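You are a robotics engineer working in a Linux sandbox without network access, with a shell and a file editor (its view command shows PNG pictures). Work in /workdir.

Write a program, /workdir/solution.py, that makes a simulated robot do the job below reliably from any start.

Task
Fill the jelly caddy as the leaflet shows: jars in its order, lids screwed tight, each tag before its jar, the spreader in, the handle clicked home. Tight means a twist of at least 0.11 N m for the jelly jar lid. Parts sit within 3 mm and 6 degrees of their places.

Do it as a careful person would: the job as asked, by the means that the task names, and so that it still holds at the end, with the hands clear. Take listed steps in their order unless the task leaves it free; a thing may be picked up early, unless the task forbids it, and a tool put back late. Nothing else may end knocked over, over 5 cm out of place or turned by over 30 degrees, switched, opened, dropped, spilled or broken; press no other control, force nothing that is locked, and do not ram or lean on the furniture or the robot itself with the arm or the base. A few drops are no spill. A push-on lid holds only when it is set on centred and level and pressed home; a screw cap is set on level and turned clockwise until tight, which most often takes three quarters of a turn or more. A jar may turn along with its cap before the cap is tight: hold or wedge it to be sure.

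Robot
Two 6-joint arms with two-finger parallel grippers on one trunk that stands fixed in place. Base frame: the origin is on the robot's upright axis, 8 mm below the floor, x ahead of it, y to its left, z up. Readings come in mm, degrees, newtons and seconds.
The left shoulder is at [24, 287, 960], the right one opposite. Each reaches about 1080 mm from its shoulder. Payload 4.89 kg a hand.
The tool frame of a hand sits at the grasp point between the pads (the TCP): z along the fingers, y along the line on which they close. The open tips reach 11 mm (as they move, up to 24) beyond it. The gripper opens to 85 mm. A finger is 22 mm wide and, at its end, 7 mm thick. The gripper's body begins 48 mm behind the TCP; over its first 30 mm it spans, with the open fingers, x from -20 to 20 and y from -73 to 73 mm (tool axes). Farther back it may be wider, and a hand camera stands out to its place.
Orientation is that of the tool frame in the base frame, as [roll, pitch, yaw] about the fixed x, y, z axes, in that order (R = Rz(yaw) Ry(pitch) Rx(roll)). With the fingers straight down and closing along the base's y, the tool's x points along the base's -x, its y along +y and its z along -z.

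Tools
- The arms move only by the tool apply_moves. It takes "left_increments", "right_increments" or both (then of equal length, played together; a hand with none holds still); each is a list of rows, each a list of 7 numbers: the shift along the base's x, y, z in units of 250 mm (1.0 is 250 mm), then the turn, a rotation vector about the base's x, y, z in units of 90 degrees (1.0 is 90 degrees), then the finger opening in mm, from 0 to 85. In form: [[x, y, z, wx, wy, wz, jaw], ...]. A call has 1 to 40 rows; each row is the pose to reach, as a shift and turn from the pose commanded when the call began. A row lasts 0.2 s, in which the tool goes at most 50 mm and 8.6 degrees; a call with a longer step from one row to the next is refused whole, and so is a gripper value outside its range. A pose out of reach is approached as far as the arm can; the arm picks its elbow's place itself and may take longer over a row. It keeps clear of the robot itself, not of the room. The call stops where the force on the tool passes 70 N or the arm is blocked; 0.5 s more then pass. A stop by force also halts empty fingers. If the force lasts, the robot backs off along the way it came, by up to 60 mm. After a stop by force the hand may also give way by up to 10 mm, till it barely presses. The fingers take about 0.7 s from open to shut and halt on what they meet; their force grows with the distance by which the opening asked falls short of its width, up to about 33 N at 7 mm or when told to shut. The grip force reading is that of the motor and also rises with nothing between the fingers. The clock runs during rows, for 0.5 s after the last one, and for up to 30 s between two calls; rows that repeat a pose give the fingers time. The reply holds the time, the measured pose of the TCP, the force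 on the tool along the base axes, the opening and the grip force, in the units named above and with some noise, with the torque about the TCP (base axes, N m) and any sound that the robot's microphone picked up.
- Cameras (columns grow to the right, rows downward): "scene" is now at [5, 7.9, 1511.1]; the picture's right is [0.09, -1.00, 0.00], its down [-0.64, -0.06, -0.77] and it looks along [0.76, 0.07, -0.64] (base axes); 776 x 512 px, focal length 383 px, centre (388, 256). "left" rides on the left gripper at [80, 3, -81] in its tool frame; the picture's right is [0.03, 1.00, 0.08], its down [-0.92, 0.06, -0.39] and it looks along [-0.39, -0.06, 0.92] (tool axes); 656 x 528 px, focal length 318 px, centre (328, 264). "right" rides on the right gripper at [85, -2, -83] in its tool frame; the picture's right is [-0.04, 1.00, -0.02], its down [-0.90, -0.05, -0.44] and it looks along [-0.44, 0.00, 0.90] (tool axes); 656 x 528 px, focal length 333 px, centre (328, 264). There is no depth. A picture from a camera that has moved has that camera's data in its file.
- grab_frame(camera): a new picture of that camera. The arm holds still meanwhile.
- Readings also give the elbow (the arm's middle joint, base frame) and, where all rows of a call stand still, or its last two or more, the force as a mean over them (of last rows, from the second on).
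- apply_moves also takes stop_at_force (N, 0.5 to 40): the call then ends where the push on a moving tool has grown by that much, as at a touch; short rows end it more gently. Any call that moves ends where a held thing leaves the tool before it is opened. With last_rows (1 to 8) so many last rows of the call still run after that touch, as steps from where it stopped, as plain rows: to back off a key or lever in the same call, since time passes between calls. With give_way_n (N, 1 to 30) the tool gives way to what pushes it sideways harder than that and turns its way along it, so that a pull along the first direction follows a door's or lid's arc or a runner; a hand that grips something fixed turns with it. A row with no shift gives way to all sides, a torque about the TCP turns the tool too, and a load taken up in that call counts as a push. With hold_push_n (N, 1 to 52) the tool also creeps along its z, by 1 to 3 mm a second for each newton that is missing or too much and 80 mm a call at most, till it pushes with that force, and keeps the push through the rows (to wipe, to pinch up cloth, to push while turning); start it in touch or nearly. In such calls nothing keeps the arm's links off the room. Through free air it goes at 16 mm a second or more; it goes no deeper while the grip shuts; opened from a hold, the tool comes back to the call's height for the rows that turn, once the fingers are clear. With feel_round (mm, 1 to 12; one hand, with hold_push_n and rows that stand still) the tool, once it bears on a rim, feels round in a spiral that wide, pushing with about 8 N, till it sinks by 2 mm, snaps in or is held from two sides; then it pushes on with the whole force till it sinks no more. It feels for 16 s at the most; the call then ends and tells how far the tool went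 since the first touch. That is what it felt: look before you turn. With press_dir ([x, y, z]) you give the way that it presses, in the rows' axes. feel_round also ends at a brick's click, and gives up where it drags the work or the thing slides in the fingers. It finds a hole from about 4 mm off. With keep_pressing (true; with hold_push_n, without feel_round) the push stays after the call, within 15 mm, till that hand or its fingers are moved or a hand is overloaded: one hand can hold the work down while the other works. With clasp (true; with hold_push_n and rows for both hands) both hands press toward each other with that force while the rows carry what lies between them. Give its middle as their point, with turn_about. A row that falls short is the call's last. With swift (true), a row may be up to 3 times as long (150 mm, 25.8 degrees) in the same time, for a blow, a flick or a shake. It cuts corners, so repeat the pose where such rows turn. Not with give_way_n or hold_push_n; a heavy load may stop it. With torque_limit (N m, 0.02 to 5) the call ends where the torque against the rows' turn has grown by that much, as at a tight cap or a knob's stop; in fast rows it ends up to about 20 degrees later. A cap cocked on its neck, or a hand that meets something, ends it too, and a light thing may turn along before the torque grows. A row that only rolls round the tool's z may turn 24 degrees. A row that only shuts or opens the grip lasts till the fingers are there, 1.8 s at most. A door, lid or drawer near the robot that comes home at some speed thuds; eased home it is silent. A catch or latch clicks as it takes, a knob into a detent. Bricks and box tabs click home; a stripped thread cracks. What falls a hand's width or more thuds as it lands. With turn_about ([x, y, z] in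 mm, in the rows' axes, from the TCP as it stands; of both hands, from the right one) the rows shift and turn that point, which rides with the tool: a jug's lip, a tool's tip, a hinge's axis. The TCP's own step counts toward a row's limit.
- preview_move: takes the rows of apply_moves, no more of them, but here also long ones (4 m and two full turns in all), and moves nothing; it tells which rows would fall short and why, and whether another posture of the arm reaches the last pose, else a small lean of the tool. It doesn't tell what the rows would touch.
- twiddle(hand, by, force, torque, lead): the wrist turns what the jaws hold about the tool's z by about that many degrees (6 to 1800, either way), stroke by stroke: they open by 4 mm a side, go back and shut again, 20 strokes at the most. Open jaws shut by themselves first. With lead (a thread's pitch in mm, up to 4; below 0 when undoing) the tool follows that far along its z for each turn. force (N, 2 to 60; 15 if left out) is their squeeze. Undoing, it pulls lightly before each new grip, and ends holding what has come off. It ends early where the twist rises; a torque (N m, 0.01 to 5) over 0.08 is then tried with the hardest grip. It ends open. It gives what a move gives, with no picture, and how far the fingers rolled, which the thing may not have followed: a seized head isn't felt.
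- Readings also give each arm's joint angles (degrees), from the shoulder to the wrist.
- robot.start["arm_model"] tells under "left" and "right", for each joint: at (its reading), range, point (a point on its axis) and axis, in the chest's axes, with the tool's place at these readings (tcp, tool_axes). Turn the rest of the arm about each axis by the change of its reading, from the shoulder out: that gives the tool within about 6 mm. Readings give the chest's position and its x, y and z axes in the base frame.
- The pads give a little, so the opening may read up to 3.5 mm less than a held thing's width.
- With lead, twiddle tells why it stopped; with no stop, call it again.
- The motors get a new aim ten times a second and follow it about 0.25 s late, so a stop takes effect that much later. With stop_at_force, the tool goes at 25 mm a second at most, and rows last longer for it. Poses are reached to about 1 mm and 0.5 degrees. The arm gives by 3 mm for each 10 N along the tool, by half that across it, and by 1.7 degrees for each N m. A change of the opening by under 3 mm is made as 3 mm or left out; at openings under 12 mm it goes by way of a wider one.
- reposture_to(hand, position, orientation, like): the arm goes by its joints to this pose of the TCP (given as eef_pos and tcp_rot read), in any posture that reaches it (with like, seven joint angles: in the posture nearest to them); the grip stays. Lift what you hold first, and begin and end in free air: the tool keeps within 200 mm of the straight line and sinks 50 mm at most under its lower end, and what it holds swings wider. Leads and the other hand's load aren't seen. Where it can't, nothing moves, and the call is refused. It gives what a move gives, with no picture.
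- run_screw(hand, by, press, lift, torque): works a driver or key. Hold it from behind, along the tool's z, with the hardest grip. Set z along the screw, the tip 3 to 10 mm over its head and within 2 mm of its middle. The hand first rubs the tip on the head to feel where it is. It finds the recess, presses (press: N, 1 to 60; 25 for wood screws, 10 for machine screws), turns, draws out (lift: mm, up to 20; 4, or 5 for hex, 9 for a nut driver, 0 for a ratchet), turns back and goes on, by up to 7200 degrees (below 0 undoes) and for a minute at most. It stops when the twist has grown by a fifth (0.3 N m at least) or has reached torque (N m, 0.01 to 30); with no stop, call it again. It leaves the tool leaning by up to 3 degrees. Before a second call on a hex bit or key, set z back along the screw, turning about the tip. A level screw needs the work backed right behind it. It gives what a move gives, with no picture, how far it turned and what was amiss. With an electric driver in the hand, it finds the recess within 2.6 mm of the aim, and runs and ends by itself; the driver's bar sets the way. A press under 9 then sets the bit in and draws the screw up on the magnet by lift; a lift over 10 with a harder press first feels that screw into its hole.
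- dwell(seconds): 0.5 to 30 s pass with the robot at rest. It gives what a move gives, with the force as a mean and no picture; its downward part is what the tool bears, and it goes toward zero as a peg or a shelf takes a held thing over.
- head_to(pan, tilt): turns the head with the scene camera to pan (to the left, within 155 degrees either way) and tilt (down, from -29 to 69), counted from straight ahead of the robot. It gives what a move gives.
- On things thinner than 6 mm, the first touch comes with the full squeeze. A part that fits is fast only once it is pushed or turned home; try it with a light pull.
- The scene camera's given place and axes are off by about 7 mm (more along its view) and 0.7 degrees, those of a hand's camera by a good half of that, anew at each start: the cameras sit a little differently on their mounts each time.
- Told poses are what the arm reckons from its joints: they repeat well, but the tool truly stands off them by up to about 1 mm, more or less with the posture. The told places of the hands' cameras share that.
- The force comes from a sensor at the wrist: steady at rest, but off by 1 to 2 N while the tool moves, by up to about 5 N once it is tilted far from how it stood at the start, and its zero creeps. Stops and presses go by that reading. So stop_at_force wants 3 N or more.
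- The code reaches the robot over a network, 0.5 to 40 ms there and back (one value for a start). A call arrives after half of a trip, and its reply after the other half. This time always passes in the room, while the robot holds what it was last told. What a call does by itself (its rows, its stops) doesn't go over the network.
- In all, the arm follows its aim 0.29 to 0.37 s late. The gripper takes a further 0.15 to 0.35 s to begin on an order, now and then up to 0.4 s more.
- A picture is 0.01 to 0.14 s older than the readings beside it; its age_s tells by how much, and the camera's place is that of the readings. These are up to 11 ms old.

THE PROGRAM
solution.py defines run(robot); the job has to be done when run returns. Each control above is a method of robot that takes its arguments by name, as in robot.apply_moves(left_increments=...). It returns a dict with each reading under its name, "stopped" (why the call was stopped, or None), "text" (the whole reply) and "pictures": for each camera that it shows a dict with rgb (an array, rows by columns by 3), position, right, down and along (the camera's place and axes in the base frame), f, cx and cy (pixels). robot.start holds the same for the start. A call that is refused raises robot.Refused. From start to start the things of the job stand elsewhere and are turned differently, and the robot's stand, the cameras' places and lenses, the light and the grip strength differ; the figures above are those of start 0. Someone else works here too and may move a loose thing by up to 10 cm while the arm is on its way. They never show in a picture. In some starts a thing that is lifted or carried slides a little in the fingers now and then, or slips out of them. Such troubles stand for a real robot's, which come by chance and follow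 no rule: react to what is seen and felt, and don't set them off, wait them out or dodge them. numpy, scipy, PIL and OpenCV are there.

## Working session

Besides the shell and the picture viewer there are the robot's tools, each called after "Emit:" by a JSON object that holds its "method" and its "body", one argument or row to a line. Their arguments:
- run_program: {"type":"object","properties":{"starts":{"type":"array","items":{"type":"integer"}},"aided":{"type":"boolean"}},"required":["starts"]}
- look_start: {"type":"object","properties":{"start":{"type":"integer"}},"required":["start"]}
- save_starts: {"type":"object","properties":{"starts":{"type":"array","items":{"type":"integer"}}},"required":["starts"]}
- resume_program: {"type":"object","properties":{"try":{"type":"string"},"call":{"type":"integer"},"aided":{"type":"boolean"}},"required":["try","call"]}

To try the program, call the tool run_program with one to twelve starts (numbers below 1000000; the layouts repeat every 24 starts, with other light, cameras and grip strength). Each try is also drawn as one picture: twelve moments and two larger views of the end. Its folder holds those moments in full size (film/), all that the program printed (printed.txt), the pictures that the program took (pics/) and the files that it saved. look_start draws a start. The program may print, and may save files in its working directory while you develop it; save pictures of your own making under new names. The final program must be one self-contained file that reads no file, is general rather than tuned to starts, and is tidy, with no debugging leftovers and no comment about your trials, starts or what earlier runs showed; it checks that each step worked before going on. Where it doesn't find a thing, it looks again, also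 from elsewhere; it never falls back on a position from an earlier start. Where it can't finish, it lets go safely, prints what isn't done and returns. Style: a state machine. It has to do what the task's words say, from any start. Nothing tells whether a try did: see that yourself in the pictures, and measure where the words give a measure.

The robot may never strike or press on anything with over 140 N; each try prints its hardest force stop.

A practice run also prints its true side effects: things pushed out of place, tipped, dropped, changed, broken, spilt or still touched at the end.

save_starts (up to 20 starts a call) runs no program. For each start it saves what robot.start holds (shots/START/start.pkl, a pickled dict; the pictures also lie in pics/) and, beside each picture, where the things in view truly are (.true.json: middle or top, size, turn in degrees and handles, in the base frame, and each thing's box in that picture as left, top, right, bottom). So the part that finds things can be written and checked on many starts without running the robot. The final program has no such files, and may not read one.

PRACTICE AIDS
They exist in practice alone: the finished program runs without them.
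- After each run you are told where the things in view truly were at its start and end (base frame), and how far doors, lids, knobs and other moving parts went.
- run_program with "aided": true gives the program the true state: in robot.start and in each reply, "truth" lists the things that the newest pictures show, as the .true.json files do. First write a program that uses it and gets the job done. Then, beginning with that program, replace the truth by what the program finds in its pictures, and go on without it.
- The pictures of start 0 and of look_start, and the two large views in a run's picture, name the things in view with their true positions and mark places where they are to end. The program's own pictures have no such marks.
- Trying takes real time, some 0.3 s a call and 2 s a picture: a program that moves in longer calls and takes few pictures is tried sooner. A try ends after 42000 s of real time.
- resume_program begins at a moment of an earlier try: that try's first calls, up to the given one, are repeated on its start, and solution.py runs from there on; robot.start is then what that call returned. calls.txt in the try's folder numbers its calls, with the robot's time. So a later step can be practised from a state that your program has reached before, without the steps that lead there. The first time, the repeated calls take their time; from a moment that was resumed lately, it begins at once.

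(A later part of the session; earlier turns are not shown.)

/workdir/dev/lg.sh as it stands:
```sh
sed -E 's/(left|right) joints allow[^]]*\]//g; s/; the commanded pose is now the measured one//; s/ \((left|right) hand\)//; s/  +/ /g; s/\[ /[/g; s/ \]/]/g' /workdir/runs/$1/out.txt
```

Emit:
{"method": "run_program", "body": {
  "starts": [1,2,3,4,5,6,7,9,10,11,24,32],
  "aided": true
}}

```text
start 1: the program ran to its end; ended at 300 s after 125 calls; force stops 0; side effects: none; picture: runs/011_start1/film.png
truly, at the start (base frame, mm): jelly caddy middle [668.0, 60.0, 729.0], turned -81.0 degrees; grape jelly jar middle [820.0, 28.0, 750.0], turned 73.0 degrees; grape tag middle [832.0, -243.0, 742.0], turned -98.0 degrees; cherry jelly jar middle [772.0, 380.0, 750.0], turned 36.0 degrees; cherry tag middle [780.0, -296.0, 742.0], turned 82.0 degrees; peach jelly jar middle [960.0, 460.0, 750.0], turned 75.0 degrees; peach tag middle [788.0, -237.0, 742.0], turned 82.0 degrees; lemon jelly jar middle [832.0, 261.0, 750.0], turned -7.0 degrees; lemon tag middle [824.0, -302.0, 742.0], turned 82.0 degrees; mint jelly jar middle [942.0, 299.0, 750.0], turned -119.0 degrees; mint tag middle [772.0, -354.0, 742.0], turned -98.0 degrees; wooden spreader middle [816.0, -360.0, 769.0], turned 82.0 degrees; jelly jar lid middle [693.0, -287.0, 724.0], turned -173.0 degrees; jelly jar lid middle [981.0, -125.0, 724.0], turned -125.0 degrees; jelly jar lid middle [915.0, -378.0, 724.0], turned -34.0 degrees; jelly jar lid middle [773.0, 508.0, 724.0], turned -40.0 degrees
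truly, at the end (base frame, mm): jelly caddy middle [668.0, 60.0, 729.0], turned -81.0 degrees; grape jelly jar middle [820.0, 28.0, 750.0], turned 73.0 degrees; grape tag middle [832.0, -243.0, 742.0], turned -98.0 degrees; cherry jelly jar middle [772.0, 380.0, 750.0], turned 36.0 degrees; cherry tag middle [780.0, -296.0, 742.0], turned 82.0 degrees; peach jelly jar middle [960.0, 460.0, 750.0], turned 75.0 degrees; peach tag middle [788.0, -237.0, 742.0], turned 82.0 degrees; lemon jelly jar middle [832.0, 261.0, 750.0], turned -7.0 degrees; lemon tag middle [824.0, -302.0, 742.0], turned 82.0 degrees; mint jelly jar middle [942.0, 299.0, 750.0], turned -119.0 degrees; mint tag middle [663.0, -71.0, 742.0], turned 99.0 degrees; wooden spreader middle [816.0, -360.0, 769.0], turned 82.0 degrees; jelly jar lid middle [693.0, -287.0, 724.0], turned -173.0 degrees; jelly jar lid middle [981.0, -125.0, 724.0], turned -125.0 degrees; jelly jar lid middle [915.0, -378.0, 724.0], turned -34.0 degrees; jelly jar lid middle [773.0, 508.0, 724.0], turned -40.0 degrees
The leaflet shows: grape, cherry, peach, lemon, mint
ALIGN: the left arm did not arrive: it fell short
SURVEY: not all found: tag
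SURVEY: not all found: tag
Not done: the grape tag, the cherry tag, the peach tag, the lemon tag, the mint tag, the grape jar, the cherry jar, the peach jar, the lemon jar, the mint jar, the grape lid, the cherry lid, the peach lid, the lemon lid, the mint lid, the spreader, the handle

start 2: the program ran to its end; ended at 1404 s after 553 calls; force stops 0; side effects: none; picture: runs/011_start2/film.png
truly, at the start (base frame, mm): jelly caddy middle [805.0, 126.0, 731.0], turned -81.0 degrees; grape jelly jar middle [563.0, 358.0, 752.0], turned -164.0 degrees; grape tag middle [704.0, -267.0, 744.0], turned 141.0 degrees; cherry jelly jar middle [677.0, 123.0, 752.0], turned 98.0 degrees; cherry tag middle [778.0, -270.0, 744.0], turned 141.0 degrees; peach jelly jar middle [587.0, 550.0, 752.0], turned 161.0 degrees; peach tag middle [796.0, -342.0, 744.0], turned 141.0 degrees; lemon jelly jar middle [906.0, 394.0, 752.0], turned 122.0 degrees; lemon tag middle [750.0, -304.0, 744.0], turned 141.0 degrees; mint jelly jar middle [678.0, 426.0, 752.0], turned -31.0 degrees; mint tag middle [732.0, -233.0, 744.0], turned 141.0 degrees; wooden spreader middle [824.0, -308.0, 772.0], turned 141.0 degrees; jelly jar lid middle [1006.0, -219.0, 726.0], turned 117.0 degrees; jelly jar lid middle [729.0, -109.0, 726.0], turned 113.0 degrees; jelly jar lid middle [677.0, -143.0, 726.0], turned 126.0 degrees; jelly jar lid middle [595.0, 255.0, 726.0], turned 74.0 degrees
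truly, at the end (base frame, mm): jelly caddy middle [806.0, 126.0, 731.0], turned -81.0 degrees; grape jelly jar middle [788.0, 258.0, 760.0], turned 97.0 degrees; grape tag middle [746.0, 252.0, 746.0], turned 100.0 degrees; cherry jelly jar middle [798.0, 192.0, 760.0], turned 97.0 degrees; cherry tag middle [756.0, 185.0, 746.0], turned -81.0 degrees; peach jelly jar middle [809.0, 126.0, 760.0], turned 97.0 degrees; peach tag middle [767.0, 120.0, 746.0], turned 99.0 degrees; lemon jelly jar middle [819.0, 60.0, 760.0], turned 97.0 degrees; lemon tag middle [778.0, 54.0, 746.0], turned -81.0 degrees; mint jelly jar middle [830.0, -6.0, 760.0], turned 37.0 degrees; mint tag middle [788.0, -12.0, 746.0], turned -81.0 degrees; wooden spreader middle [869.0, -8.0, 751.0], turned -80.0 degrees; jelly jar lid middle [809.0, 126.0, 789.0], turned 59.0 degrees; jelly jar lid middle [830.0, -6.0, 789.0], turned 103.0 degrees; jelly jar lid middle [819.0, 60.0, 789.0], turned 110.0 degrees; jelly jar lid middle [788.0, 258.0, 789.0], turned 0.0 degrees
The leaflet shows: grape, cherry, peach, lemon, mint
ALIGN: the right arm did not arrive: it fell short
ALIGN: the left arm did not arrive: it fell short
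CHOOSE: no grasp brings the mint jar to its seat
SURVEY: not all found: spreader
Not done: the mint jar, the spreader, the handle

start 3: the program ran to its end; ended at 248 s after 111 calls; force stops 0; side effects: none; picture: runs/011_start3/film.png
truly, at the start (base frame, mm): jelly caddy middle [743.0, -144.0, 730.0], turned -94.0 degrees; grape jelly jar middle [1030.0, 146.0, 750.0], turned -158.0 degrees; grape tag middle [724.0, -479.0, 742.0], turned -87.0 degrees; cherry jelly jar middle [712.0, 107.0, 750.0], turned 78.0 degrees; cherry tag middle [721.0, -423.0, 742.0], turned -87.0 degrees; peach jelly jar middle [848.0, 112.0, 750.0], turned 40.0 degrees; peach tag middle [685.0, -537.0, 742.0], turned 93.0 degrees; lemon jelly jar middle [713.0, 208.0, 750.0], turned -155.0 degrees; lemon tag middle [682.0, -481.0, 742.0], turned 93.0 degrees; mint jelly jar middle [919.0, 279.0, 750.0], turned -47.0 degrees; mint tag middle [679.0, -425.0, 742.0], turned 93.0 degrees; wooden spreader middle [727.0, -535.0, 769.0], turned 93.0 degrees; jelly jar lid middle [944.0, -394.0, 726.0], turned 94.0 degrees; jelly jar lid middle [878.0, -450.0, 726.0], turned 148.0 degrees; jelly jar lid middle [1008.0, -146.0, 726.0], turned -70.0 degrees; jelly jar lid middle [976.0, 36.0, 726.0], turned 79.0 degrees
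truly, at the end (base frame, mm): jelly caddy middle [743.0, -144.0, 730.0], turned -94.0 degrees; grape jelly jar middle [1030.0, 146.0, 750.0], turned -158.0 degrees; grape tag middle [724.0, -479.0, 742.0], turned -87.0 degrees; cherry jelly jar middle [712.0, 107.0, 750.0], turned 78.0 degrees; cherry tag middle [721.0, -423.0, 742.0], turned -87.0 degrees; peach jelly jar middle [848.0, 112.0, 750.0], turned 40.0 degrees; peach tag middle [685.0, -537.0, 742.0], turned 93.0 degrees; lemon jelly jar middle [713.0, 208.0, 750.0], turned -155.0 degrees; lemon tag middle [682.0, -481.0, 742.0], turned 93.0 degrees; mint jelly jar middle [919.0, 279.0, 750.0], turned -47.0 degrees; mint tag middle [679.0, -425.0, 742.0], turned 93.0 degrees; wooden spreader middle [727.0, -535.0, 769.0], turned 93.0 degrees; jelly jar lid middle [771.0, -633.0, 726.0], turned 51.0 degrees; jelly jar lid middle [944.0, -394.0, 726.0], turned 94.0 degrees; jelly jar lid middle [878.0, -450.0, 726.0], turned 148.0 degrees; jelly jar lid middle [1008.0, -146.0, 726.0], turned -70.0 degrees
The leaflet shows: grape, cherry, peach, lemon, mint
SURVEY: not all found: jar
SURVEY: not all found: jar
SURVEY: not all found: jar
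Not done: the grape tag, the cherry tag, the peach tag, the lemon tag, the mint tag, the grape jar, the cherry jar, the peach jar, the lemon jar, the mint jar, the grape lid, the cherry lid, the peach lid, the lemon lid, the mint lid, the spreader, the handle

start 4: the program ran to its end; ended at 1583 s after 712 calls; force stops 0; side effects: none; picture: runs/011_start4/film.png
truly, at the start (base frame, mm): jelly caddy middle [777.0, -9.0, 741.0], turned 82.0 degrees; grape jelly jar middle [688.0, 356.0, 761.0], turned -167.0 degrees; grape tag middle [770.0, -431.0, 753.0], turned 110.0 degrees; cherry jelly jar middle [780.0, 261.0, 761.0], turned -77.0 degrees; cherry tag middle [749.0, -375.0, 753.0], turned -70.0 degrees; peach jelly jar middle [832.0, 352.0, 761.0], turned 74.0 degrees; peach tag middle [728.0, -319.0, 753.0], turned 110.0 degrees; lemon jelly jar middle [666.0, 168.0, 761.0], turned 37.0 degrees; lemon tag middle [791.0, -359.0, 753.0], turned -70.0 degrees; mint jelly jar middle [658.0, -48.0, 761.0], turned 49.0 degrees; mint tag middle [770.0, -304.0, 753.0], turned 110.0 degrees; wooden spreader middle [812.0, -415.0, 781.0], turned 110.0 degrees; jelly jar lid middle [662.0, -240.0, 736.0], turned 30.0 degrees; jelly jar lid middle [878.0, -367.0, 736.0], turned -110.0 degrees; jelly jar lid middle [980.0, -251.0, 736.0], turned 126.0 degrees; jelly jar lid middle [955.0, 267.0, 736.0], turned -56.0 degrees
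truly, at the end (base frame, mm): jelly caddy middle [786.0, -2.0, 741.0], turned 82.0 degrees; grape jelly jar middle [765.0, -135.0, 769.0], turned 140.0 degrees; grape tag middle [807.0, -141.0, 755.0], turned 82.0 degrees; cherry jelly jar middle [774.0, -68.0, 769.0], turned -98.0 degrees; peach jelly jar middle [783.0, -1.0, 769.0], turned 19.0 degrees; peach tag middle [825.0, -7.0, 755.0], turned -98.0 degrees; lemon jelly jar middle [792.0, 66.0, 769.0], turned 20.0 degrees; lemon tag middle [834.0, 60.0, 755.0], turned 82.0 degrees; mint jelly jar middle [801.0, 132.0, 769.0], turned 20.0 degrees; wooden spreader middle [759.0, 104.0, 783.0], turned -97.0 degrees; jelly jar lid middle [765.0, -135.0, 798.0], turned 67.0 degrees; jelly jar lid middle [774.0, -68.0, 798.0], turned -37.0 degrees; jelly jar lid middle [783.0, -1.0, 798.0], turned 166.0 degrees; jelly jar lid middle [801.0, 132.0, 798.0], turned -40.0 degrees; jelly jar lid middle [792.0, 66.0, 798.0], turned 118.0 degrees; caddy handle middle [786.0, -2.0, 805.0], turned 82.0 degrees
The leaflet shows: grape, cherry, peach, lemon, mint
APPROACH: the mint jar is no longer where it was
ALIGN: row 16 steps farther than a row can; nothing moved
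LET_GO: the lid did not stay where it was put
CHOOSE: no grasp brings the mint tag to its seat
CHOOSE: no grasp brings the mint jar to its seat
Not done: the mint jar

start 5: the program ran to its end; ended at 1439 s after 611 calls; force stops 0; side effects: none; picture: runs/011_start5/film.png
truly, at the start (base frame, mm): jelly caddy middle [815.0, -27.0, 741.0], turned -92.0 degrees; grape jelly jar middle [731.0, 291.0, 761.0], turned -47.0 degrees; grape tag middle [734.0, -313.0, 753.0], turned -77.0 degrees; cherry jelly jar middle [691.0, 14.0, 761.0], turned 99.0 degrees; cherry tag middle [747.0, -371.0, 753.0], turned -77.0 degrees; peach jelly jar middle [872.0, 291.0, 761.0], turned -2.0 degrees; peach tag middle [790.0, -361.0, 753.0], turned -77.0 degrees; lemon jelly jar middle [686.0, 132.0, 761.0], turned -7.0 degrees; lemon tag middle [760.0, -428.0, 753.0], turned -77.0 degrees; mint jelly jar middle [656.0, 250.0, 761.0], turned 3.0 degrees; mint tag middle [777.0, -303.0, 753.0], turned 103.0 degrees; wooden spreader middle [804.0, -418.0, 781.0], turned 103.0 degrees; jelly jar lid middle [704.0, -104.0, 736.0], turned -18.0 degrees; jelly jar lid middle [1017.0, -131.0, 736.0], turned 60.0 degrees; jelly jar lid middle [944.0, -301.0, 736.0], turned 21.0 degrees; jelly jar lid middle [793.0, 421.0, 736.0], turned 73.0 degrees
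truly, at the end (base frame, mm): jelly caddy middle [817.0, -27.0, 741.0], turned -92.0 degrees; grape jelly jar middle [825.0, 107.0, 769.0], turned 85.0 degrees; grape tag middle [782.0, 108.0, 755.0], turned 88.0 degrees; cherry jelly jar middle [822.0, 40.0, 769.0], turned 145.0 degrees; cherry tag middle [780.0, 41.0, 755.0], turned 88.0 degrees; peach jelly jar middle [819.0, -27.0, 769.0], turned 25.0 degrees; peach tag middle [777.0, -26.0, 755.0], turned 88.0 degrees; lemon jelly jar middle [817.0, -94.0, 769.0], turned -34.0 degrees; lemon tag middle [775.0, -92.0, 755.0], turned -92.0 degrees; mint jelly jar middle [814.0, -161.0, 769.0], turned 25.0 degrees; mint tag middle [772.0, -159.0, 755.0], turned -92.0 degrees; wooden spreader middle [854.0, -129.0, 783.0], turned -92.0 degrees; jelly jar lid middle [817.0, -94.0, 798.0], turned 12.0 degrees; jelly jar lid middle [819.0, -27.0, 798.0], turned 158.0 degrees; jelly jar lid middle [814.0, -161.0, 798.0], turned 56.0 degrees; jelly jar lid middle [822.0, 40.0, 798.0], turned 130.0 degrees
The leaflet shows: grape, cherry, peach, lemon, mint
ALIGN: the left arm did not arrive: it fell short
ALIGN: the right arm did not arrive: it fell short
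ALIGN: the right arm did not arrive: it fell short
The caddy is filled.

start 6: the program ran to its end; ended at 1459 s after 572 calls; force stops 0; side effects: none; picture: runs/011_start6/film.png
truly, at the start (base frame, mm): jelly caddy middle [700.0, 5.0, 727.0], turned -92.0 degrees; grape jelly jar middle [585.0, 178.0, 748.0], turned 39.0 degrees; grape tag middle [529.0, -370.0, 740.0], turned -81.0 degrees; cherry jelly jar middle [714.0, 243.0, 748.0], turned 80.0 degrees; cherry tag middle [564.0, -304.0, 740.0], turned 99.0 degrees; peach jelly jar middle [783.0, 281.0, 748.0], turned -27.0 degrees; peach tag middle [520.0, -311.0, 740.0], turned 99.0 degrees; lemon jelly jar middle [670.0, 439.0, 748.0], turned -121.0 degrees; lemon tag middle [574.0, -363.0, 740.0], turned -81.0 degrees; mint jelly jar middle [911.0, 340.0, 748.0], turned 131.0 degrees; mint tag middle [539.0, -429.0, 740.0], turned 99.0 degrees; wooden spreader middle [583.0, -422.0, 768.0], turned 99.0 degrees; jelly jar lid middle [724.0, -329.0, 722.0], turned -50.0 degrees; jelly jar lid middle [801.0, -433.0, 722.0], turned -62.0 degrees; jelly jar lid middle [563.0, 3.0, 722.0], turned 0.0 degrees; jelly jar lid middle [895.0, 79.0, 722.0], turned 115.0 degrees
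truly, at the end (base frame, mm): jelly caddy middle [702.0, 6.0, 727.0], turned -92.0 degrees; grape jelly jar middle [709.0, 141.0, 756.0], turned 85.0 degrees; grape tag middle [667.0, 142.0, 742.0], turned 88.0 degrees; cherry jelly jar middle [707.0, 73.0, 756.0], turned -34.0 degrees; cherry tag middle [664.0, 75.0, 742.0], turned -92.0 degrees; peach jelly jar middle [705.0, 6.0, 756.0], turned -95.0 degrees; peach tag middle [662.0, 8.0, 742.0], turned -92.0 degrees; lemon jelly jar middle [702.0, -62.0, 756.0], turned 145.0 degrees; lemon tag middle [660.0, -60.0, 742.0], turned 88.0 degrees; mint jelly jar middle [700.0, -130.0, 756.0], turned 146.0 degrees; mint tag middle [658.0, -129.0, 742.0], turned -92.0 degrees; wooden spreader middle [740.0, -98.0, 770.0], turned -92.0 degrees; jelly jar lid middle [700.0, -130.0, 785.0], turned 25.0 degrees; jelly jar lid middle [702.0, -62.0, 785.0], turned 30.0 degrees; jelly jar lid middle [705.0, 6.0, 785.0], turned 35.0 degrees; jelly jar lid middle [707.0, 73.0, 785.0], turned 167.0 degrees
The leaflet shows: grape, cherry, peach, lemon, mint
APPROACH: the left arm did not arrive: it fell short
SURVEY: the right arm did not arrive: it fell short
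GRASP: the fingers missed the lid
The caddy is filled.

start 7: the program ran to its end; ended at 243 s after 111 calls; force stops 0; side effects: none; picture: runs/011_start7/film.png
truly, at the start (base frame, mm): jelly caddy middle [827.0, -114.0, 732.0], turned -94.0 degrees; grape jelly jar middle [1104.0, 187.0, 752.0], turned 178.0 degrees; grape tag middle [724.0, -549.0, 745.0], turned 90.0 degrees; cherry jelly jar middle [961.0, 157.0, 752.0], turned -62.0 degrees; cherry tag middle [769.0, -431.0, 745.0], turned 90.0 degrees; peach jelly jar middle [797.0, 328.0, 752.0], turned 158.0 degrees; peach tag middle [769.0, -490.0, 745.0], turned 90.0 degrees; lemon jelly jar middle [759.0, 182.0, 752.0], turned 36.0 degrees; lemon tag middle [724.0, -490.0, 745.0], turned 90.0 degrees; mint jelly jar middle [695.0, 17.0, 752.0], turned 64.0 degrees; mint tag middle [725.0, -431.0, 745.0], turned 90.0 degrees; wooden spreader middle [768.0, -549.0, 772.0], turned 90.0 degrees; jelly jar lid middle [972.0, -572.0, 727.0], turned -64.0 degrees; jelly jar lid middle [661.0, -226.0, 727.0], turned 31.0 degrees; jelly jar lid middle [654.0, -567.0, 727.0], turned -52.0 degrees; jelly jar lid middle [925.0, 208.0, 727.0], turned -83.0 degrees
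truly, at the end (base frame, mm): jelly caddy middle [827.0, -114.0, 732.0], turned -94.0 degrees; grape jelly jar middle [1104.0, 187.0, 752.0], turned 178.0 degrees; grape tag middle [724.0, -549.0, 745.0], turned 90.0 degrees; cherry jelly jar middle [961.0, 157.0, 752.0], turned -62.0 degrees; cherry tag middle [769.0, -431.0, 745.0], turned 90.0 degrees; peach jelly jar middle [797.0, 328.0, 752.0], turned 158.0 degrees; peach tag middle [769.0, -490.0, 745.0], turned 90.0 degrees; lemon jelly jar middle [759.0, 182.0, 752.0], turned 36.0 degrees; lemon tag middle [724.0, -490.0, 745.0], turned 90.0 degrees; mint jelly jar middle [695.0, 17.0, 752.0], turned 64.0 degrees; mint tag middle [725.0, -431.0, 745.0], turned 90.0 degrees; wooden spreader middle [768.0, -549.0, 772.0], turned 90.0 degrees; jelly jar lid middle [972.0, -572.0, 727.0], turned -64.0 degrees; jelly jar lid middle [661.0, -226.0, 727.0], turned 31.0 degrees; jelly jar lid middle [654.0, -567.0, 727.0], turned -52.0 degrees; jelly jar lid middle [925.0, 208.0, 727.0], turned -83.0 degrees
The leaflet shows: grape, cherry, peach, lemon, mint
SURVEY: not all found: jar
SURVEY: not all found: jar
SURVEY: not all found: jar
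Not done: the grape tag, the cherry tag, the peach tag, the lemon tag, the mint tag, the grape jar, the cherry jar, the peach jar, the lemon jar, the mint jar, the grape lid, the cherry lid, the peach lid, the lemon lid, the mint lid, the spreader, the handle

start 9: the program ran to its end; ended at 1275 s after 507 calls; force stops 0; side effects: none; picture: runs/011_start9/film.png
truly, at the start (base frame, mm): jelly caddy middle [659.0, -201.0, 730.0], turned -120.0 degrees; grape jelly jar middle [793.0, 155.0, 750.0], turned 25.0 degrees; grape tag middle [608.0, -474.0, 743.0], turned 82.0 degrees; cherry jelly jar middle [813.0, 53.0, 750.0], turned -3.0 degrees; cherry tag middle [557.0, -526.0, 743.0], turned 82.0 degrees; peach jelly jar middle [697.0, 101.0, 750.0], turned -168.0 degrees; peach tag middle [565.0, -468.0, 743.0], turned 82.0 degrees; lemon jelly jar middle [603.0, 10.0, 750.0], turned 110.0 degrees; lemon tag middle [601.0, -532.0, 743.0], turned 82.0 degrees; mint jelly jar middle [810.0, 306.0, 750.0], turned 64.0 degrees; mint tag middle [549.0, -584.0, 743.0], turned 82.0 degrees; wooden spreader middle [593.0, -590.0, 770.0], turned 82.0 degrees; jelly jar lid middle [870.0, -396.0, 725.0], turned -45.0 degrees; jelly jar lid middle [692.0, -522.0, 725.0], turned -149.0 degrees; jelly jar lid middle [850.0, -530.0, 725.0], turned -49.0 degrees; jelly jar lid middle [695.0, 220.0, 725.0], turned 28.0 degrees
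truly, at the end (base frame, mm): jelly caddy middle [663.0, -201.0, 730.0], turned -120.0 degrees; grape jelly jar middle [732.0, -88.0, 758.0], turned -2.0 degrees; grape tag middle [696.0, -67.0, 745.0], turned -120.0 degrees; cherry jelly jar middle [699.0, -146.0, 758.0], turned -2.0 degrees; cherry tag middle [662.0, -124.0, 745.0], turned -120.0 degrees; peach jelly jar middle [666.0, -203.0, 758.0], turned -122.0 degrees; peach tag middle [629.0, -182.0, 745.0], turned -121.0 degrees; lemon jelly jar middle [633.0, -260.0, 758.0], turned 58.0 degrees; lemon tag middle [596.0, -240.0, 745.0], turned -120.0 degrees; mint jelly jar middle [600.0, -318.0, 758.0], turned 58.0 degrees; mint tag middle [563.0, -297.0, 745.0], turned 60.0 degrees; wooden spreader middle [649.0, -308.0, 772.0], turned -120.0 degrees; jelly jar lid middle [633.0, -260.0, 787.0], turned -105.0 degrees; jelly jar lid middle [600.0, -318.0, 787.0], turned 169.0 degrees; jelly jar lid middle [666.0, -203.0, 787.0], turned -72.0 degrees; jelly jar lid middle [732.0, -88.0, 787.0], turned -30.0 degrees
The leaflet shows: grape, cherry, peach, lemon, mint
The caddy is filled.

start 10: the program ran to its end; ended at 1675 s after 726 calls; force stops 0; side effects: none; picture: runs/011_start10/film.png
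truly, at the start (base frame, mm): jelly caddy middle [668.0, -29.0, 731.0], turned 119.0 degrees; grape jelly jar middle [782.0, 402.0, 750.0], turned 103.0 degrees; grape tag middle [635.0, -327.0, 743.0], turned 110.0 degrees; cherry jelly jar middle [618.0, 267.0, 750.0], turned 21.0 degrees; cherry tag middle [654.0, -379.0, 743.0], turned -70.0 degrees; peach jelly jar middle [538.0, 322.0, 750.0], turned 8.0 degrees; peach tag middle [674.0, -312.0, 743.0], turned 110.0 degrees; lemon jelly jar middle [819.0, 106.0, 750.0], turned 37.0 degrees; lemon tag middle [655.0, -260.0, 743.0], turned 110.0 degrees; mint jelly jar middle [885.0, 252.0, 750.0], turned 164.0 degrees; mint tag middle [616.0, -274.0, 743.0], turned -70.0 degrees; wooden spreader middle [693.0, -364.0, 769.0], turned 110.0 degrees; jelly jar lid middle [742.0, -242.0, 726.0], turned 156.0 degrees; jelly jar lid middle [570.0, -468.0, 726.0], turned -135.0 degrees; jelly jar lid middle [554.0, -322.0, 726.0], turned 150.0 degrees; jelly jar lid middle [717.0, 273.0, 726.0], turned -73.0 degrees
truly, at the end (base frame, mm): jelly caddy middle [668.0, -29.0, 731.0], turned 120.0 degrees; grape jelly jar middle [728.0, -139.0, 758.0], turned -3.0 degrees; grape tag middle [762.0, -119.0, 745.0], turned 120.0 degrees; cherry jelly jar middle [697.0, -85.0, 758.0], turned 0.0 degrees; cherry tag middle [731.0, -65.0, 745.0], turned -60.0 degrees; peach jelly jar middle [665.0, -31.0, 758.0], turned -61.0 degrees; peach tag middle [701.0, -11.0, 745.0], turned 120.0 degrees; lemon jelly jar middle [635.0, 24.0, 758.0], turned 120.0 degrees; lemon tag middle [669.0, 44.0, 745.0], turned 119.0 degrees; mint jelly jar middle [604.0, 79.0, 758.0], turned 120.0 degrees; mint tag middle [638.0, 99.0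, 745.0], turned -60.0 degrees; wooden spreader middle [694.0, -364.0, 769.0], turned 110.0 degrees; jelly jar lid middle [728.0, -139.0, 785.0], turned -165.0 degrees; jelly jar lid middle [570.0, -468.0, 726.0], turned -135.0 degrees; jelly jar lid middle [554.0, -322.0, 726.0], turned 150.0 degrees; jelly jar lid middle [538.0, 37.0, 726.0], turned -3.0 degrees
The leaflet shows: grape, cherry, peach, lemon, mint
ALIGN: row 17 steps farther than a row can; nothing moved
ALIGN: row 15 steps farther than a row can; nothing moved
ALIGN: row 19 steps farther than a row can; nothing moved
APPROACH: the lid is no longer where it was
APPROACH: the lid is no longer where it was
GRASP: the fingers missed the lid
GRASP: the fingers missed the lid
APPROACH: the lid is no longer where it was
APPROACH: the lid is no longer where it was
APPROACH: the lid is no longer where it was
APPROACH: the lid is no longer where it was
APPROACH: the lid is no longer where it was
APPROACH: the lid is no longer where it was
GRASP: the fingers missed the lid
APPROACH: the lid is no longer where it was
Not done: the cherry lid, the peach lid, the lemon lid, the mint lid, the spreader, the handle

start 11: the program ran to its end; ended at 1112 s after 437 calls; force stops 0; side effects: none; picture: runs/011_start11/film.png
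truly, at the start (base frame, mm): jelly caddy middle [846.0, -81.0, 735.0], turned -97.0 degrees; grape jelly jar middle [731.0, 276.0, 755.0], turned 172.0 degrees; grape tag middle [707.0, -442.0, 747.0], turned 101.0 degrees; cherry jelly jar middle [967.0, 172.0, 755.0], turned 152.0 degrees; cherry tag middle [685.0, -329.0, 747.0], turned -79.0 degrees; peach jelly jar middle [870.0, 371.0, 755.0], turned -50.0 degrees; peach tag middle [727.0, -321.0, 747.0], turned -79.0 degrees; lemon jelly jar middle [682.0, 111.0, 755.0], turned 139.0 degrees; lemon tag middle [738.0, -377.0, 747.0], turned -79.0 degrees; mint jelly jar middle [694.0, 199.0, 755.0], turned 11.0 degrees; mint tag middle [696.0, -386.0, 747.0], turned -79.0 degrees; wooden spreader middle [749.0, -434.0, 774.0], turned 101.0 degrees; jelly jar lid middle [720.0, -84.0, 730.0], turned 180.0 degrees; jelly jar lid middle [625.0, -433.0, 730.0], turned 132.0 degrees; jelly jar lid middle [816.0, -381.0, 730.0], turned 118.0 degrees; jelly jar lid middle [801.0, 169.0, 730.0], turned 1.0 degrees
truly, at the end (base frame, mm): jelly caddy middle [847.0, -81.0, 734.0], turned -98.0 degrees; grape jelly jar middle [867.0, 48.0, 762.0], turned 81.0 degrees; grape tag middle [826.0, 53.0, 749.0], turned 82.0 degrees; cherry jelly jar middle [858.0, -17.0, 762.0], turned -157.0 degrees; cherry tag middle [818.0, -11.0, 749.0], turned 83.0 degrees; peach jelly jar middle [850.0, -81.0, 762.0], turned -100.0 degrees; peach tag middle [809.0, -75.0, 749.0], turned 82.0 degrees; lemon jelly jar middle [842.0, -145.0, 762.0], turned 80.0 degrees; lemon tag middle [801.0, -140.0, 749.0], turned 82.0 degrees; mint jelly jar middle [833.0, -210.0, 762.0], turned -100.0 degrees; mint tag middle [792.0, -204.0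, 749.0], turned 82.0 degrees; wooden spreader middle [749.0, -434.0, 774.0], turned 101.0 degrees; jelly jar lid middle [850.0, -81.0, 790.0], turned -132.0 degrees; jelly jar lid middle [842.0, -145.0, 790.0], turned -140.0 degrees; jelly jar lid middle [833.0, -210.0, 790.0], turned -160.0 degrees; jelly jar lid middle [867.0, 48.0, 790.0], turned 107.0 degrees
The leaflet shows: grape, cherry, peach, lemon, mint
ALIGN: the left arm did not arrive: it fell short
CHOOSE: no grasp brings the cherry lid to its seat
CHOOSE: no grasp brings the cherry lid to its seat
Not done: the cherry lid, the spreader, the handle

start 24: the program ran to its end; ended at 597 s after 246 calls; force stops 0; side effects: none; picture: runs/011_start24/film.png
truly, at the start (base frame, mm): jelly caddy middle [821.0, 6.0, 744.0], turned -91.0 degrees; grape jelly jar middle [709.0, 123.0, 763.0], turned 5.0 degrees; grape tag middle [737.0, -280.0, 756.0], turned -79.0 degrees; cherry jelly jar middle [666.0, 62.0, 763.0], turned -179.0 degrees; cherry tag middle [685.0, -233.0, 756.0], turned -79.0 degrees; peach jelly jar middle [859.0, 255.0, 763.0], turned -69.0 degrees; peach tag middle [727.0, -225.0, 756.0], turned -79.0 degrees; lemon jelly jar middle [826.0, 487.0, 763.0], turned -63.0 degrees; lemon tag middle [696.0, -288.0, 756.0], turned 101.0 degrees; mint jelly jar middle [1008.0, 474.0, 763.0], turned 77.0 degrees; mint tag middle [707.0, -343.0, 756.0], turned -79.0 degrees; wooden spreader middle [748.0, -335.0, 782.0], turned 101.0 degrees; jelly jar lid middle [838.0, -236.0, 739.0], turned 167.0 degrees; jelly jar lid middle [679.0, -125.0, 739.0], turned -109.0 degrees; jelly jar lid middle [848.0, -429.0, 739.0], turned -15.0 degrees; jelly jar lid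 middle [746.0, 441.0, 739.0], turned 54.0 degrees
truly, at the end (base frame, mm): jelly caddy middle [821.0, 6.0, 744.0], turned -91.0 degrees; grape jelly jar middle [709.0, 123.0, 763.0], turned 5.0 degrees; grape tag middle [784.0, 278.0, 736.0], turned -97.0 degrees; cherry jelly jar middle [666.0, 62.0, 763.0], turned -179.0 degrees; cherry tag middle [787.0, 134.0, 764.0], turned -92.0 degrees; peach jelly jar middle [859.0, 255.0, 763.0], turned -69.0 degrees; peach tag middle [785.0, 70.0, 758.0], turned 89.0 degrees; lemon jelly jar middle [826.0, 487.0, 763.0], turned -63.0 degrees; lemon tag middle [783.0, 6.0, 758.0], turned -91.0 degrees; mint jelly jar middle [1008.0, 474.0, 763.0], turned 77.0 degrees; mint tag middle [782.0, -57.0, 758.0], turned -91.0 degrees; wooden spreader middle [748.0, -335.0, 782.0], turned 101.0 degrees; jelly jar lid middle [838.0, -236.0, 739.0], turned 167.0 degrees; jelly jar lid middle [679.0, -125.0, 739.0], turned -109.0 degrees; jelly jar lid middle [848.0, -429.0, 739.0], turned -15.0 degrees; jelly jar lid middle [746.0, 441.0, 739.0], turned 54.0 degrees
CALIBRATE: the views of the caddy do not agree
The leaflet shows: grape, cherry, peach, lemon, mint
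ALIGN: the caddy is no longer where it was
SURVEY: not all found: tag
ALIGN: the caddy is no longer where it was
SURVEY: not all found: tag
Not done: the grape tag, the grape jar, the cherry jar, the peach jar, the lemon jar, the mint jar, the grape lid, the cherry lid, the peach lid, the lemon lid, the mint lid, the spreader, the handle

start 32: the program ran to its end; ended at 284 s after 121 calls; force stops 0; side effects: none; picture: runs/011_start32/film.png
truly, at the start (base frame, mm): jelly caddy middle [768.0, 23.0, 737.0], turned 95.0 degrees; grape jelly jar middle [746.0, 286.0, 757.0], turned -176.0 degrees; grape tag middle [726.0, -246.0, 749.0], turned -82.0 degrees; cherry jelly jar middle [835.0, 439.0, 757.0], turned -147.0 degrees; cherry tag middle [734.0, -302.0, 749.0], turned 98.0 degrees; peach jelly jar middle [725.0, 539.0, 757.0], turned -130.0 degrees; peach tag middle [767.0, -240.0, 749.0], turned 98.0 degrees; lemon jelly jar middle [651.0, 353.0, 757.0], turned 19.0 degrees; lemon tag middle [776.0, -296.0, 749.0], turned 98.0 degrees; mint jelly jar middle [605.0, 179.0, 757.0], turned 22.0 degrees; mint tag middle [742.0, -357.0, 749.0], turned -82.0 degrees; wooden spreader middle [784.0, -351.0, 776.0], turned 98.0 degrees; jelly jar lid middle [857.0, -245.0, 733.0], turned 63.0 degrees; jelly jar lid middle [648.0, -51.0, 733.0], turned 143.0 degrees; jelly jar lid middle [971.0, -117.0, 733.0], turned -14.0 degrees; jelly jar lid middle [855.0, 305.0, 733.0], turned 141.0 degrees
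truly, at the end (base frame, mm): jelly caddy middle [768.0, 23.0, 737.0], turned 95.0 degrees; grape jelly jar middle [746.0, 286.0, 757.0], turned -176.0 degrees; grape tag middle [789.0, -148.0, 750.0], turned -12.0 degrees; cherry jelly jar middle [835.0, 439.0, 757.0], turned -147.0 degrees; cherry tag middle [734.0, -302.0, 749.0], turned 98.0 degrees; peach jelly jar middle [725.0, 539.0, 757.0], turned -130.0 degrees; peach tag middle [767.0, -240.0, 749.0], turned 98.0 degrees; lemon jelly jar middle [651.0, 353.0, 757.0], turned 19.0 degrees; lemon tag middle [776.0, -296.0, 749.0], turned 98.0 degrees; mint jelly jar middle [605.0, 179.0, 757.0], turned 22.0 degrees; mint tag middle [742.0, -357.0, 749.0], turned -82.0 degrees; wooden spreader middle [784.0, -351.0, 776.0], turned 98.0 degrees; jelly jar lid middle [857.0, -245.0, 733.0], turned 63.0 degrees; jelly jar lid middle [648.0, -51.0, 733.0], turned 143.0 degrees; jelly jar lid middle [971.0, -117.0, 733.0], turned -14.0 degrees; jelly jar lid middle [855.0, 305.0, 733.0], turned 141.0 degrees
The leaflet shows: grape, cherry, peach, lemon, mint
CARRY: the right arm did not arrive: stopped in row 24 (right hand): the held thing left the tool; the commanded pose is now the measured one
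SURVEY: not all found: tag
SURVEY: not all found: tag
Not done: the grape tag, the cherry tag, the peach tag, the lemon tag, the mint tag, the grape jar, the cherry jar, the peach jar, the lemon jar, the mint jar, the grape lid, the cherry lid, the peach lid, the lemon lid, the mint lid, the spreader, the handle
```

```bash
cd /workdir; for s in 1 2 4 5 6 9 10 11 24 32; do echo "--- $s: $(bash dev/lg.sh 011_start$s | grep '=> in' | awk '{printf "%s%s%s ", substr($(NF-4),1,1), $(NF-2), ($NF>0?"/"$NF:"")}') $(tail -1 runs/011_start$s/out.txt)"; bash dev/lg.sh 011_start$s | grep -B1 -E 'TROUBLE.*(short|left the)' | grep -v -E '^--|TROUBLE' | cut -c1-250;  bash dev/lg.sh 011_start$s | grep heard | cut -c1-120; done; for s in 5 6 9; do bash dev/lg.sh 011_start$s | grep -A9 '^ PRESS' | tail -7| cut -c1-100; done
```

```text
--- 1:  END 125 troubles 15 cpu 42
 70 l [451.2 1.3 942.5] r-44 w85.1 F [-1. -1.2 1.6] T [0.11 0.13 0.18] left hand out of reach, approached as far as the arm can: row 30 (row 30: the arm would meet the other arm; short by 25.0 mm and 3.0 degrees)
--- 2: t0 t0 t0 t0 t0 j1 j0 j0 j0 l0/412 l0/415 l3/415 l0/416 l0 l0/417 h0  END 553 troubles 16 cpu 128
 230 r [614.6 -2.9 929.1] r33 w85.2 F [1.6 -3.1 2.1] T [0.2 0.37 0.24] right hand out of reach, approached as far as the arm can: row 29 (row 29: the arm would meet the other arm; short by 21.0 mm and 3.0 degrees)
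 483 l [657.4 -8.1 923.] r-33 w85.2 F [0.3 0.3 -0.6] T [-0.11 -0.01 -0.04] left hand out of reach, approached as far as the arm can: row 29 (row 29: the arm would meet the other arm; short by 19.0 mm and 3.0 degrees)
--- 4: t0 t1 t0 t0 t0 j0 j0 j0 j0 l0/325 l1/329 l3/324 l0 l0/325 s0 h0  END 712 troubles 17 cpu 138
 655 r [786.6 -0.9 888.7] r-151 w0.0 F [0.3 0. 0.7] T [0. 0.05 0.] heard: snap stopped in row 14: the force on the tool 
--- 5: t0 t0 t0 t0 j0 j0 j0 l0/299 l0/293 l4/300 l0/290 h0 l0 l1/291 s0 h0  END 611 troubles 3 cpu 114
 146 l [587. 65.8 930.7] r-32 w85.1 F [2.7 1.9 0.5] T [-0.19 0.26 -0.17] left hand out of reach, approached as far as the arm can: row 27 (row 27: the arm would meet the other arm; short by 11.0 mm and 2.0 degrees)
 204 r [596.3 50.4 947.3] r35 w84.8 F [1.1 0.4 -2.] T [-0.09 -0.21 -0.15] right hand out of reach, approached as far as the arm can: row 30 (row 30: the arm would meet the other arm; short by 27.0 mm and 3.0 degrees)
 262 r [603.3 -24.4 937.9] r32 w85.1 F [1.3 0.7 -1.] T [-0.12 -0.07 -0.19] right hand out of reach, approached as far as the arm can: row 28 (row 28: the arm would meet the other arm; short by 22.0 mm and 3.0 degrees)
 580 r [816.3 -26.3 887.3] r21 w0.0 F [-1.4 1. 15.7] T [-0.06 0.19 -0.02] heard: snap
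--- 6: t0 t0 t0 t0 t0 j0 j0 j0 j0 j0 l0/312 l0/321 l0/313 l0/314 h0 l0 l0/313 s0 h0  END 572 troubles 9 cpu 138
 98 l [514.1 -84.4 930.7] r-46 w85.3 F [0.9 -0.4 -2.6] T [0.1 -0.2 0.13] left hand out of reach, approached as far as the arm can: row 7 (row 7: the arm would meet the other arm; short by 25.0 mm and 3.0 degrees)
 101 r [428.1 -735.3 1038.8] r-57 w20.8 F [-0.5 -0.1 0.] T [-0.01 -0.05 -0.01] 
 541 r [701. 5.5 875.7] r26 w0.0 F [-1.8 -1.8 15.5] T [-0.03 -0.14 0.01] heard: snap
--- 9: t0 t1 t0 t0 t0 j0 j1 j0 j0 j0 l1/423 l0/417 l0/418 l0/426 l0/416 s0 h0  END 507 troubles 0 cpu 89
 476 r [663.4 -201.1 876.2] r38 w0.0 F [-2.8 -0.6 13.9] T [-0.02 0.15 0.02] heard: snap
--- 10: t0 t0 t0 t0 t0 j0 j0 j0 j0 l0/382  END 726 troubles 15 cpu 208
--- 11: t0 t0 t0 t0 t0 j0 j0 j0 j0 l0/294 l0/298 l0/303 l0/295 h0  END 437 troubles 15 cpu 91
 222 l [595.5 -87.7 951.3] r-33 w85.0 F [-1.9 0.9 -2.3] T [-0.02 -0.44 -0.11] left hand out of reach, approached as far as the arm can: row 30 (row 30: the arm would meet the other arm; short by 13.0 mm and 1.0 degrees)
--- 24: t0 t0 t0  END 246 troubles 17 cpu 65
--- 32:  END 121 troubles 15 cpu 42
 67 r [804.2 -118.3 872.1] r-61 w0.0 F [-0.5 0.1 0.2] T [-0.03 -0.08 -0.01] stopped in row 24: the held thing left the tool
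 578 r [816.2 -26.6 907.] r21 w0.0 F [1.1 -0.4 -0.1] T [0.02 0.15 -0.03] 
 579 r [816.3 -26.6 888.7] r21 w0.0 F [1.2 -0.2 0.] T [-0.02 0.16 -0.03] stopped in row 13: the forc
 580 r [816.3 -26.3 887.3] r21 w0.0 F [-1.4 1. 15.7] T [-0.06 0.19 -0.02] heard: snap
 581 r [816.4 -26.3 887.2] r21 w0.0 F [-2.9 -0.1 24.5] T [-0.02 0.22 -0.01] 
 582 r [816.5 -26.3 887.2] r21 w0.0 F [-4.6 -1. 35.] T [-0.05 0.28 -0.01] 
 583 r [816.6 -26.3 887.] r21 w0.0 F [-5.8 -2.3 50.5] T [-0.07 0.29 -0.03] 
 584 r [816.7 -26.9 898.5] r21 w0.0 F [2.1 -0.8 -0.8] T [0.09 0.28 -0.05] 
 539 r [701.1 5.4 894.8] r26 w0.0 F [-1. -0.1 0.5] T [0.03 -0.15 0.03] 
 540 r [701.2 5.6 876.9] r26 w0.0 F [-0.7 0.3 1.4] T [-0.02 -0.13 0.02] stopped in row 13: the force
 541 r [701. 5.5 875.7] r26 w0.0 F [-1.8 -1.8 15.5] T [-0.03 -0.14 0.01] heard: snap
 542 r [701.1 5.5 875.6] r26 w0.0 F [-3.5 -2.9 24.9] T [-0.06 -0.06 0.02] 
 543 r [701.2 5.6 875.6] r26 w0.0 F [-6.6 -4.4 36.6] T [-0.09 -0.06 0.01] 
 544 r [701.3 5.8 875.5] r26 w0.0 F [-8.9 -6. 50.1] T [-0.11 0.04 0.02] 
 545 r [700.2 5.8 888.8] r26 w0.0 F [-0.3 0. -0.4] T [-0.01 -0.03 0.] 
 474 r [662.8 -201.4 896.2] r38 w0.0 F [0. 0.1 -0.1] T [0. 0.01 0.01] 
 475 r [663.8 -201.2 877.3] r38 w0.0 F [-0.7 0. 1.8] T [0.04 0.01 0.02] stopped in row 13: the force
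 476 r [663.4 -201.1 876.2] r38 w0.0 F [-2.8 -0.6 13.9] T [-0.02 0.15 0.02] heard: snap
 477 r [663.5 -201.1 876.1] r38 w0.0 F [-5.5 -1.5 24.8] T [0. 0.18 0.03] 
 478 r [663.8 -201. 876.] r38 w0.0 F [-7.8 -2.2 35.6] T [-0.01 0.26 0.02] 
 479 r [663.9 -200.9 875.9] r38 w0.0 F [-8.3 -2.8 48.1] T [-0.01 0.26 0.02] 
 480 r [663.6 -201.1 893.] r38 w0.0 F [0. -0.1 -0.4] T [0.04 0. -0.01] 
```

```bash
cd /workdir && bash dev/lg.sh 011_start6 | grep -E '^ (8[6-9]|9[0-9]|10[0-2]) ' | cut -c1-150; echo; bash dev/lg.sh 011_start6 | grep -B9 'fingers missed' | cut -c1-150; echo;  bash dev/lg.sh 011_start10 | grep -E '^== .*lid|TROUBLE|fit the lid' | cut -c1-110 | sed -n '4,22p'; echo; bash dev/lg.sh 011_start11 | grep -E '^==|TROUBLE' | tail -4| cut -c1-150; echo;  bash dev/lg.sh 011_start4 | grep -E 'TROUBLE|fit the caddy n=1 [0-9.]* \[(-?[1-9]|[-0-9.]* -?[1-9])|^==' | cut -c1-110 | tail -24
```

```text
 86 r [657.2 -74.9 844.7] r-51 w4.9 F [-3.5 3.2 -0.5] T [-0.45 -0.36 0.35] 
 87 r [655.5 -117.5 794.7] r-54 w4.9 F [-3.2 2.8 -0.8] T [-0.45 -0.33 0.3] 
 89 l [522.5 -165.3 842.2] r-57 w85.3 F [1.2 -0.4 -2.] T [0.08 -0.14 0.17] 
 91 r [656.7 -117.4 788.1] r-54 w4.9 F [-3.7 2.2 -0.8] T [-0.39 -0.4 0.36] 
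 92 r [655.5 -116.6 784.1] r-54 w4.9 F [-3.5 2.5 -1.] T [-0.44 -0.38 0.33] 
 93 r [655.7 -117.7 782.2] r-53 w4.9 F [-3.4 2.6 -0.8] T [-0.42 -0.36 0.34] 
 94 r [656.4 -117.3 766.4] r-54 w4.9 F [-3.6 2.6 -0.1] T [-0.46 -0.37 0.35] stopped in row 20: the force on the tool changed by as much as was asked; 
 95 r [656.4 -117.4 766.4] r-54 w12.7 F [-3.5 2.7 -1.2] T [-0.48 -0.37 0.33] 
 96 r [657.9 -74.1 815.7] r-50 w12.7 F [-3.4 2.3 -1.6] T [-0.46 -0.36 0.3] 
 98 l [514.1 -84.4 930.7] r-46 w85.3 F [0.9 -0.4 -2.6] T [0.1 -0.2 0.13] left hand out of reach, approached as far as the arm can: row 7 (row 7: the a
 99 r [658. -74.8 815.6] r-51 w20.8 F [-3.4 2.5 -1.4] T [-0.46 -0.35 0.31] 
 100 r [658.1 -67.2 824.] r-50 w20.8 F [-3.5 2.4 -1.5] T [-0.48 -0.36 0.32] right hand out of reach, approached as far as the arm can: row 2 (row 2: t
 101 r [428.1 -735.3 1038.8] r-57 w20.8 F [-0.5 -0.1 0.] T [-0.01 -0.05 -0.01] 
 102 r [430.3 -699.5 1080.2] r-54 w20.8 F [-0.8 -0.3 0.5] T [0.04 -0.1 -0.01] 

== 419 the lid [894. 79. 722.] left tilt 0 w43 cost 2.9 -> the cherry lid [705. 73. 784.] 3s
 APPROACH @419 t=1064
 420 r [429.5 -700.1 1080.] r-54 w25.7 F [0.1 0.1 -0.3] T [-0.01 0.03 0.01] 
 421 l [893.5 78.8 805.8] r6 w56.4 F [-1.2 -0.2 0.3] T [0. -0.17 0.01] 
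 fit the lid n=1 0.80 [0.28 0.17 0. -0. -0. 0.]
 GRASP @422 t=1080
 423 l [894.7 78.9 745.8] r6 w56.4 F [-0.9 0. 0.4] T [-0.03 -0.14 0.02] 
 424 l [894.5 78.7 740.8] r6 w56.4 F [-0.8 -0.4 -0.1] T [0.02 -0.13 0.01] 
 425 l [894.5 78.7 740.8] r6 w0.0 F [-0.8 -0.2 0.3] T [0. -0.13 0.02] 
!! TROUBLE grasp 425 Trouble('the fingers missed the lid')

 fit the lid n=1 0.73 [-0.91 0.66 0. -0. -0. 0.]
 fit the lid n=2 0.79 [-0.51 0.22 -0.43 1. 0.84 0.]
 fit the lid n=1 0.79 [1.02 0.95 1.29 -0.28 0.05 0.01]
== 338 the lid [717. 272. 726.] left tilt 0 w40 cost 2.3 -> the mint lid [603. 78. 783.] 4s
 fit the lid n=1 0.78 [-0.01 0.62 -0. 0. 0. 0.]
!! TROUBLE align 349 Refused('row 19 steps farther than a row can; nothing moved')
== 377 the lid [634. 21. 789.] right tilt 0 w40 cost 3.0 -> the lemon lid [635. 24. 783.] 7s
 fit the lid n=1 0.42 [-5.11 -0.45 -0.24 -0. -0. 0.]
!! TROUBLE approach 379 Trouble('the lid is no longer where it was')
== 407 the lid [667. -30. 789.] left tilt 0 w40 cost 3.0 -> the peach lid [666. -31. 783.] 8s
 fit the lid n=1 0.43 [-2.05 1.74 0.01 -0. -0. -0.]
!! TROUBLE approach 409 Trouble('the lid is no longer where it was')
== 437 the lid [601. 78. 789.] right tilt 0 w40 cost 3.1 -> the mint lid [604. 78. 783.] 7s
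 fit the lid n=1 0.46 [4.17 0.78 -0.04 -0. -0. -0.]
!! TROUBLE grasp 442 Trouble('the fingers missed the lid')
== 470 the lid [665. -30. 789.] left tilt 0 w40 cost 2.9 -> the peach lid [666. -31. 783.] 9s
 fit the lid n=1 0.45 [0.05 -0.97 0.01 -0. 0. -0.]
!! TROUBLE grasp 475 Trouble('the fingers missed the lid')
== 503 the lid [601. 78. 789.] left tilt 0 w40 cost 3.0 -> the mint lid [604. 78. 783.] 7s

== 365 the lid [625. -433. 730.] right tilt 0 w41 cost 2.4 -> the lemon lid [842. -145. 789.] 4s
== 395 the handle [936. -64. 789.] right tilt 14 w17 cost 4.3 -> stopover [674. -23. 724.] 9s
!! TROUBLE choose 410 Trouble('no grasp brings the cherry lid to its seat')
!! TROUBLE choose 436 Trouble('no grasp brings the cherry lid to its seat')

== 231 the cherry jar [781. 262. 762.] left tilt 0 w46 cost 1.7 -> the cherry jar [766. -74. 738.] 3s
!! TROUBLE align 242 Refused('row 16 steps farther than a row can; nothing moved')
== 270 the peach jar [833. 353. 762.] left tilt 0 w46 cost 2.7 -> the peach jar [775. -8. 739.] 3s
 fit the caddy n=1 0.71 [-1.21 -0.36 -0.91 0. -0. -0.14]
== 289 the grape jar [689. 357. 762.] left tilt 10 w46 cost 2.4 -> the grape jar [756. -141. 738.] 3s
 fit the caddy n=1 0.74 [-1.25 0.05 -0.06 0. -0. -0.04]
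== 308 the lid [662. -240. 736.] right tilt 0 w43 cost 2.2 -> the grape lid [756. -141. 797.] 8s
 fit the caddy n=1 0.87 [-1.23 0.16 -0.38 0. -0. 0.06]
== 339 the lid [956. 267. 736.] left tilt 0 w43 cost 3.4 -> the mint lid [794. 125. 797.] 3s
== 379 the lid [878. -368. 736.] right tilt 0 w43 cost 2.5 -> the cherry lid [765. -74. 797.] 3s
!! TROUBLE let_go 484 Trouble('the lid did not stay where it was put')
== 513 the lid [748. 388. 736.] left tilt 0 w43 cost 2.3 -> the lemon lid [790. 65. 797.] 3s
 fit the caddy n=1 0.77 [-1.22 -0.7 -1. 0. 0. -0.03]
== 567 the lid [980. -252. 736.] right tilt 10 w43 cost 4.1 -> stopover [653. 20. 730.] 18s
== 582 the lid [653. 20. 736.] left tilt 0 w43 cost 2.3 -> the peach lid [781. -1. 797.] 9s
 fit the caddy n=1 0.84 [0.74 -1.91 0.07 0. -0. -0.34]
== 613 the spreader [811. -415. 781.] right tilt 0 w6 cost 2.6 -> the spreader [758. 105. 738.] 0s
 fit the caddy n=1 0.83 [-1.45 -0.57 -0.35 0. 0. -0.08]
 fit the caddy n=1 0.73 [0.75 -1.21 0.01 0. -0. -0.21]
== 632 the handle [961. -12. 797.] left tilt 28 w18 cost 3.7 -> the handle [786. -3. 738.] 1s
 fit the caddy n=1 0.82 [1.63 -0.18 -0.04 0. 0. 0.1]
 fit the caddy n=1 0.77 [-1.6 0.08 -0.96 0. -0. -0.19]
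!! TROUBLE choose 686 Trouble('no grasp brings the mint tag to its seat')
!! TROUBLE choose 711 Trouble('no grasp brings the mint jar to its seat')
```

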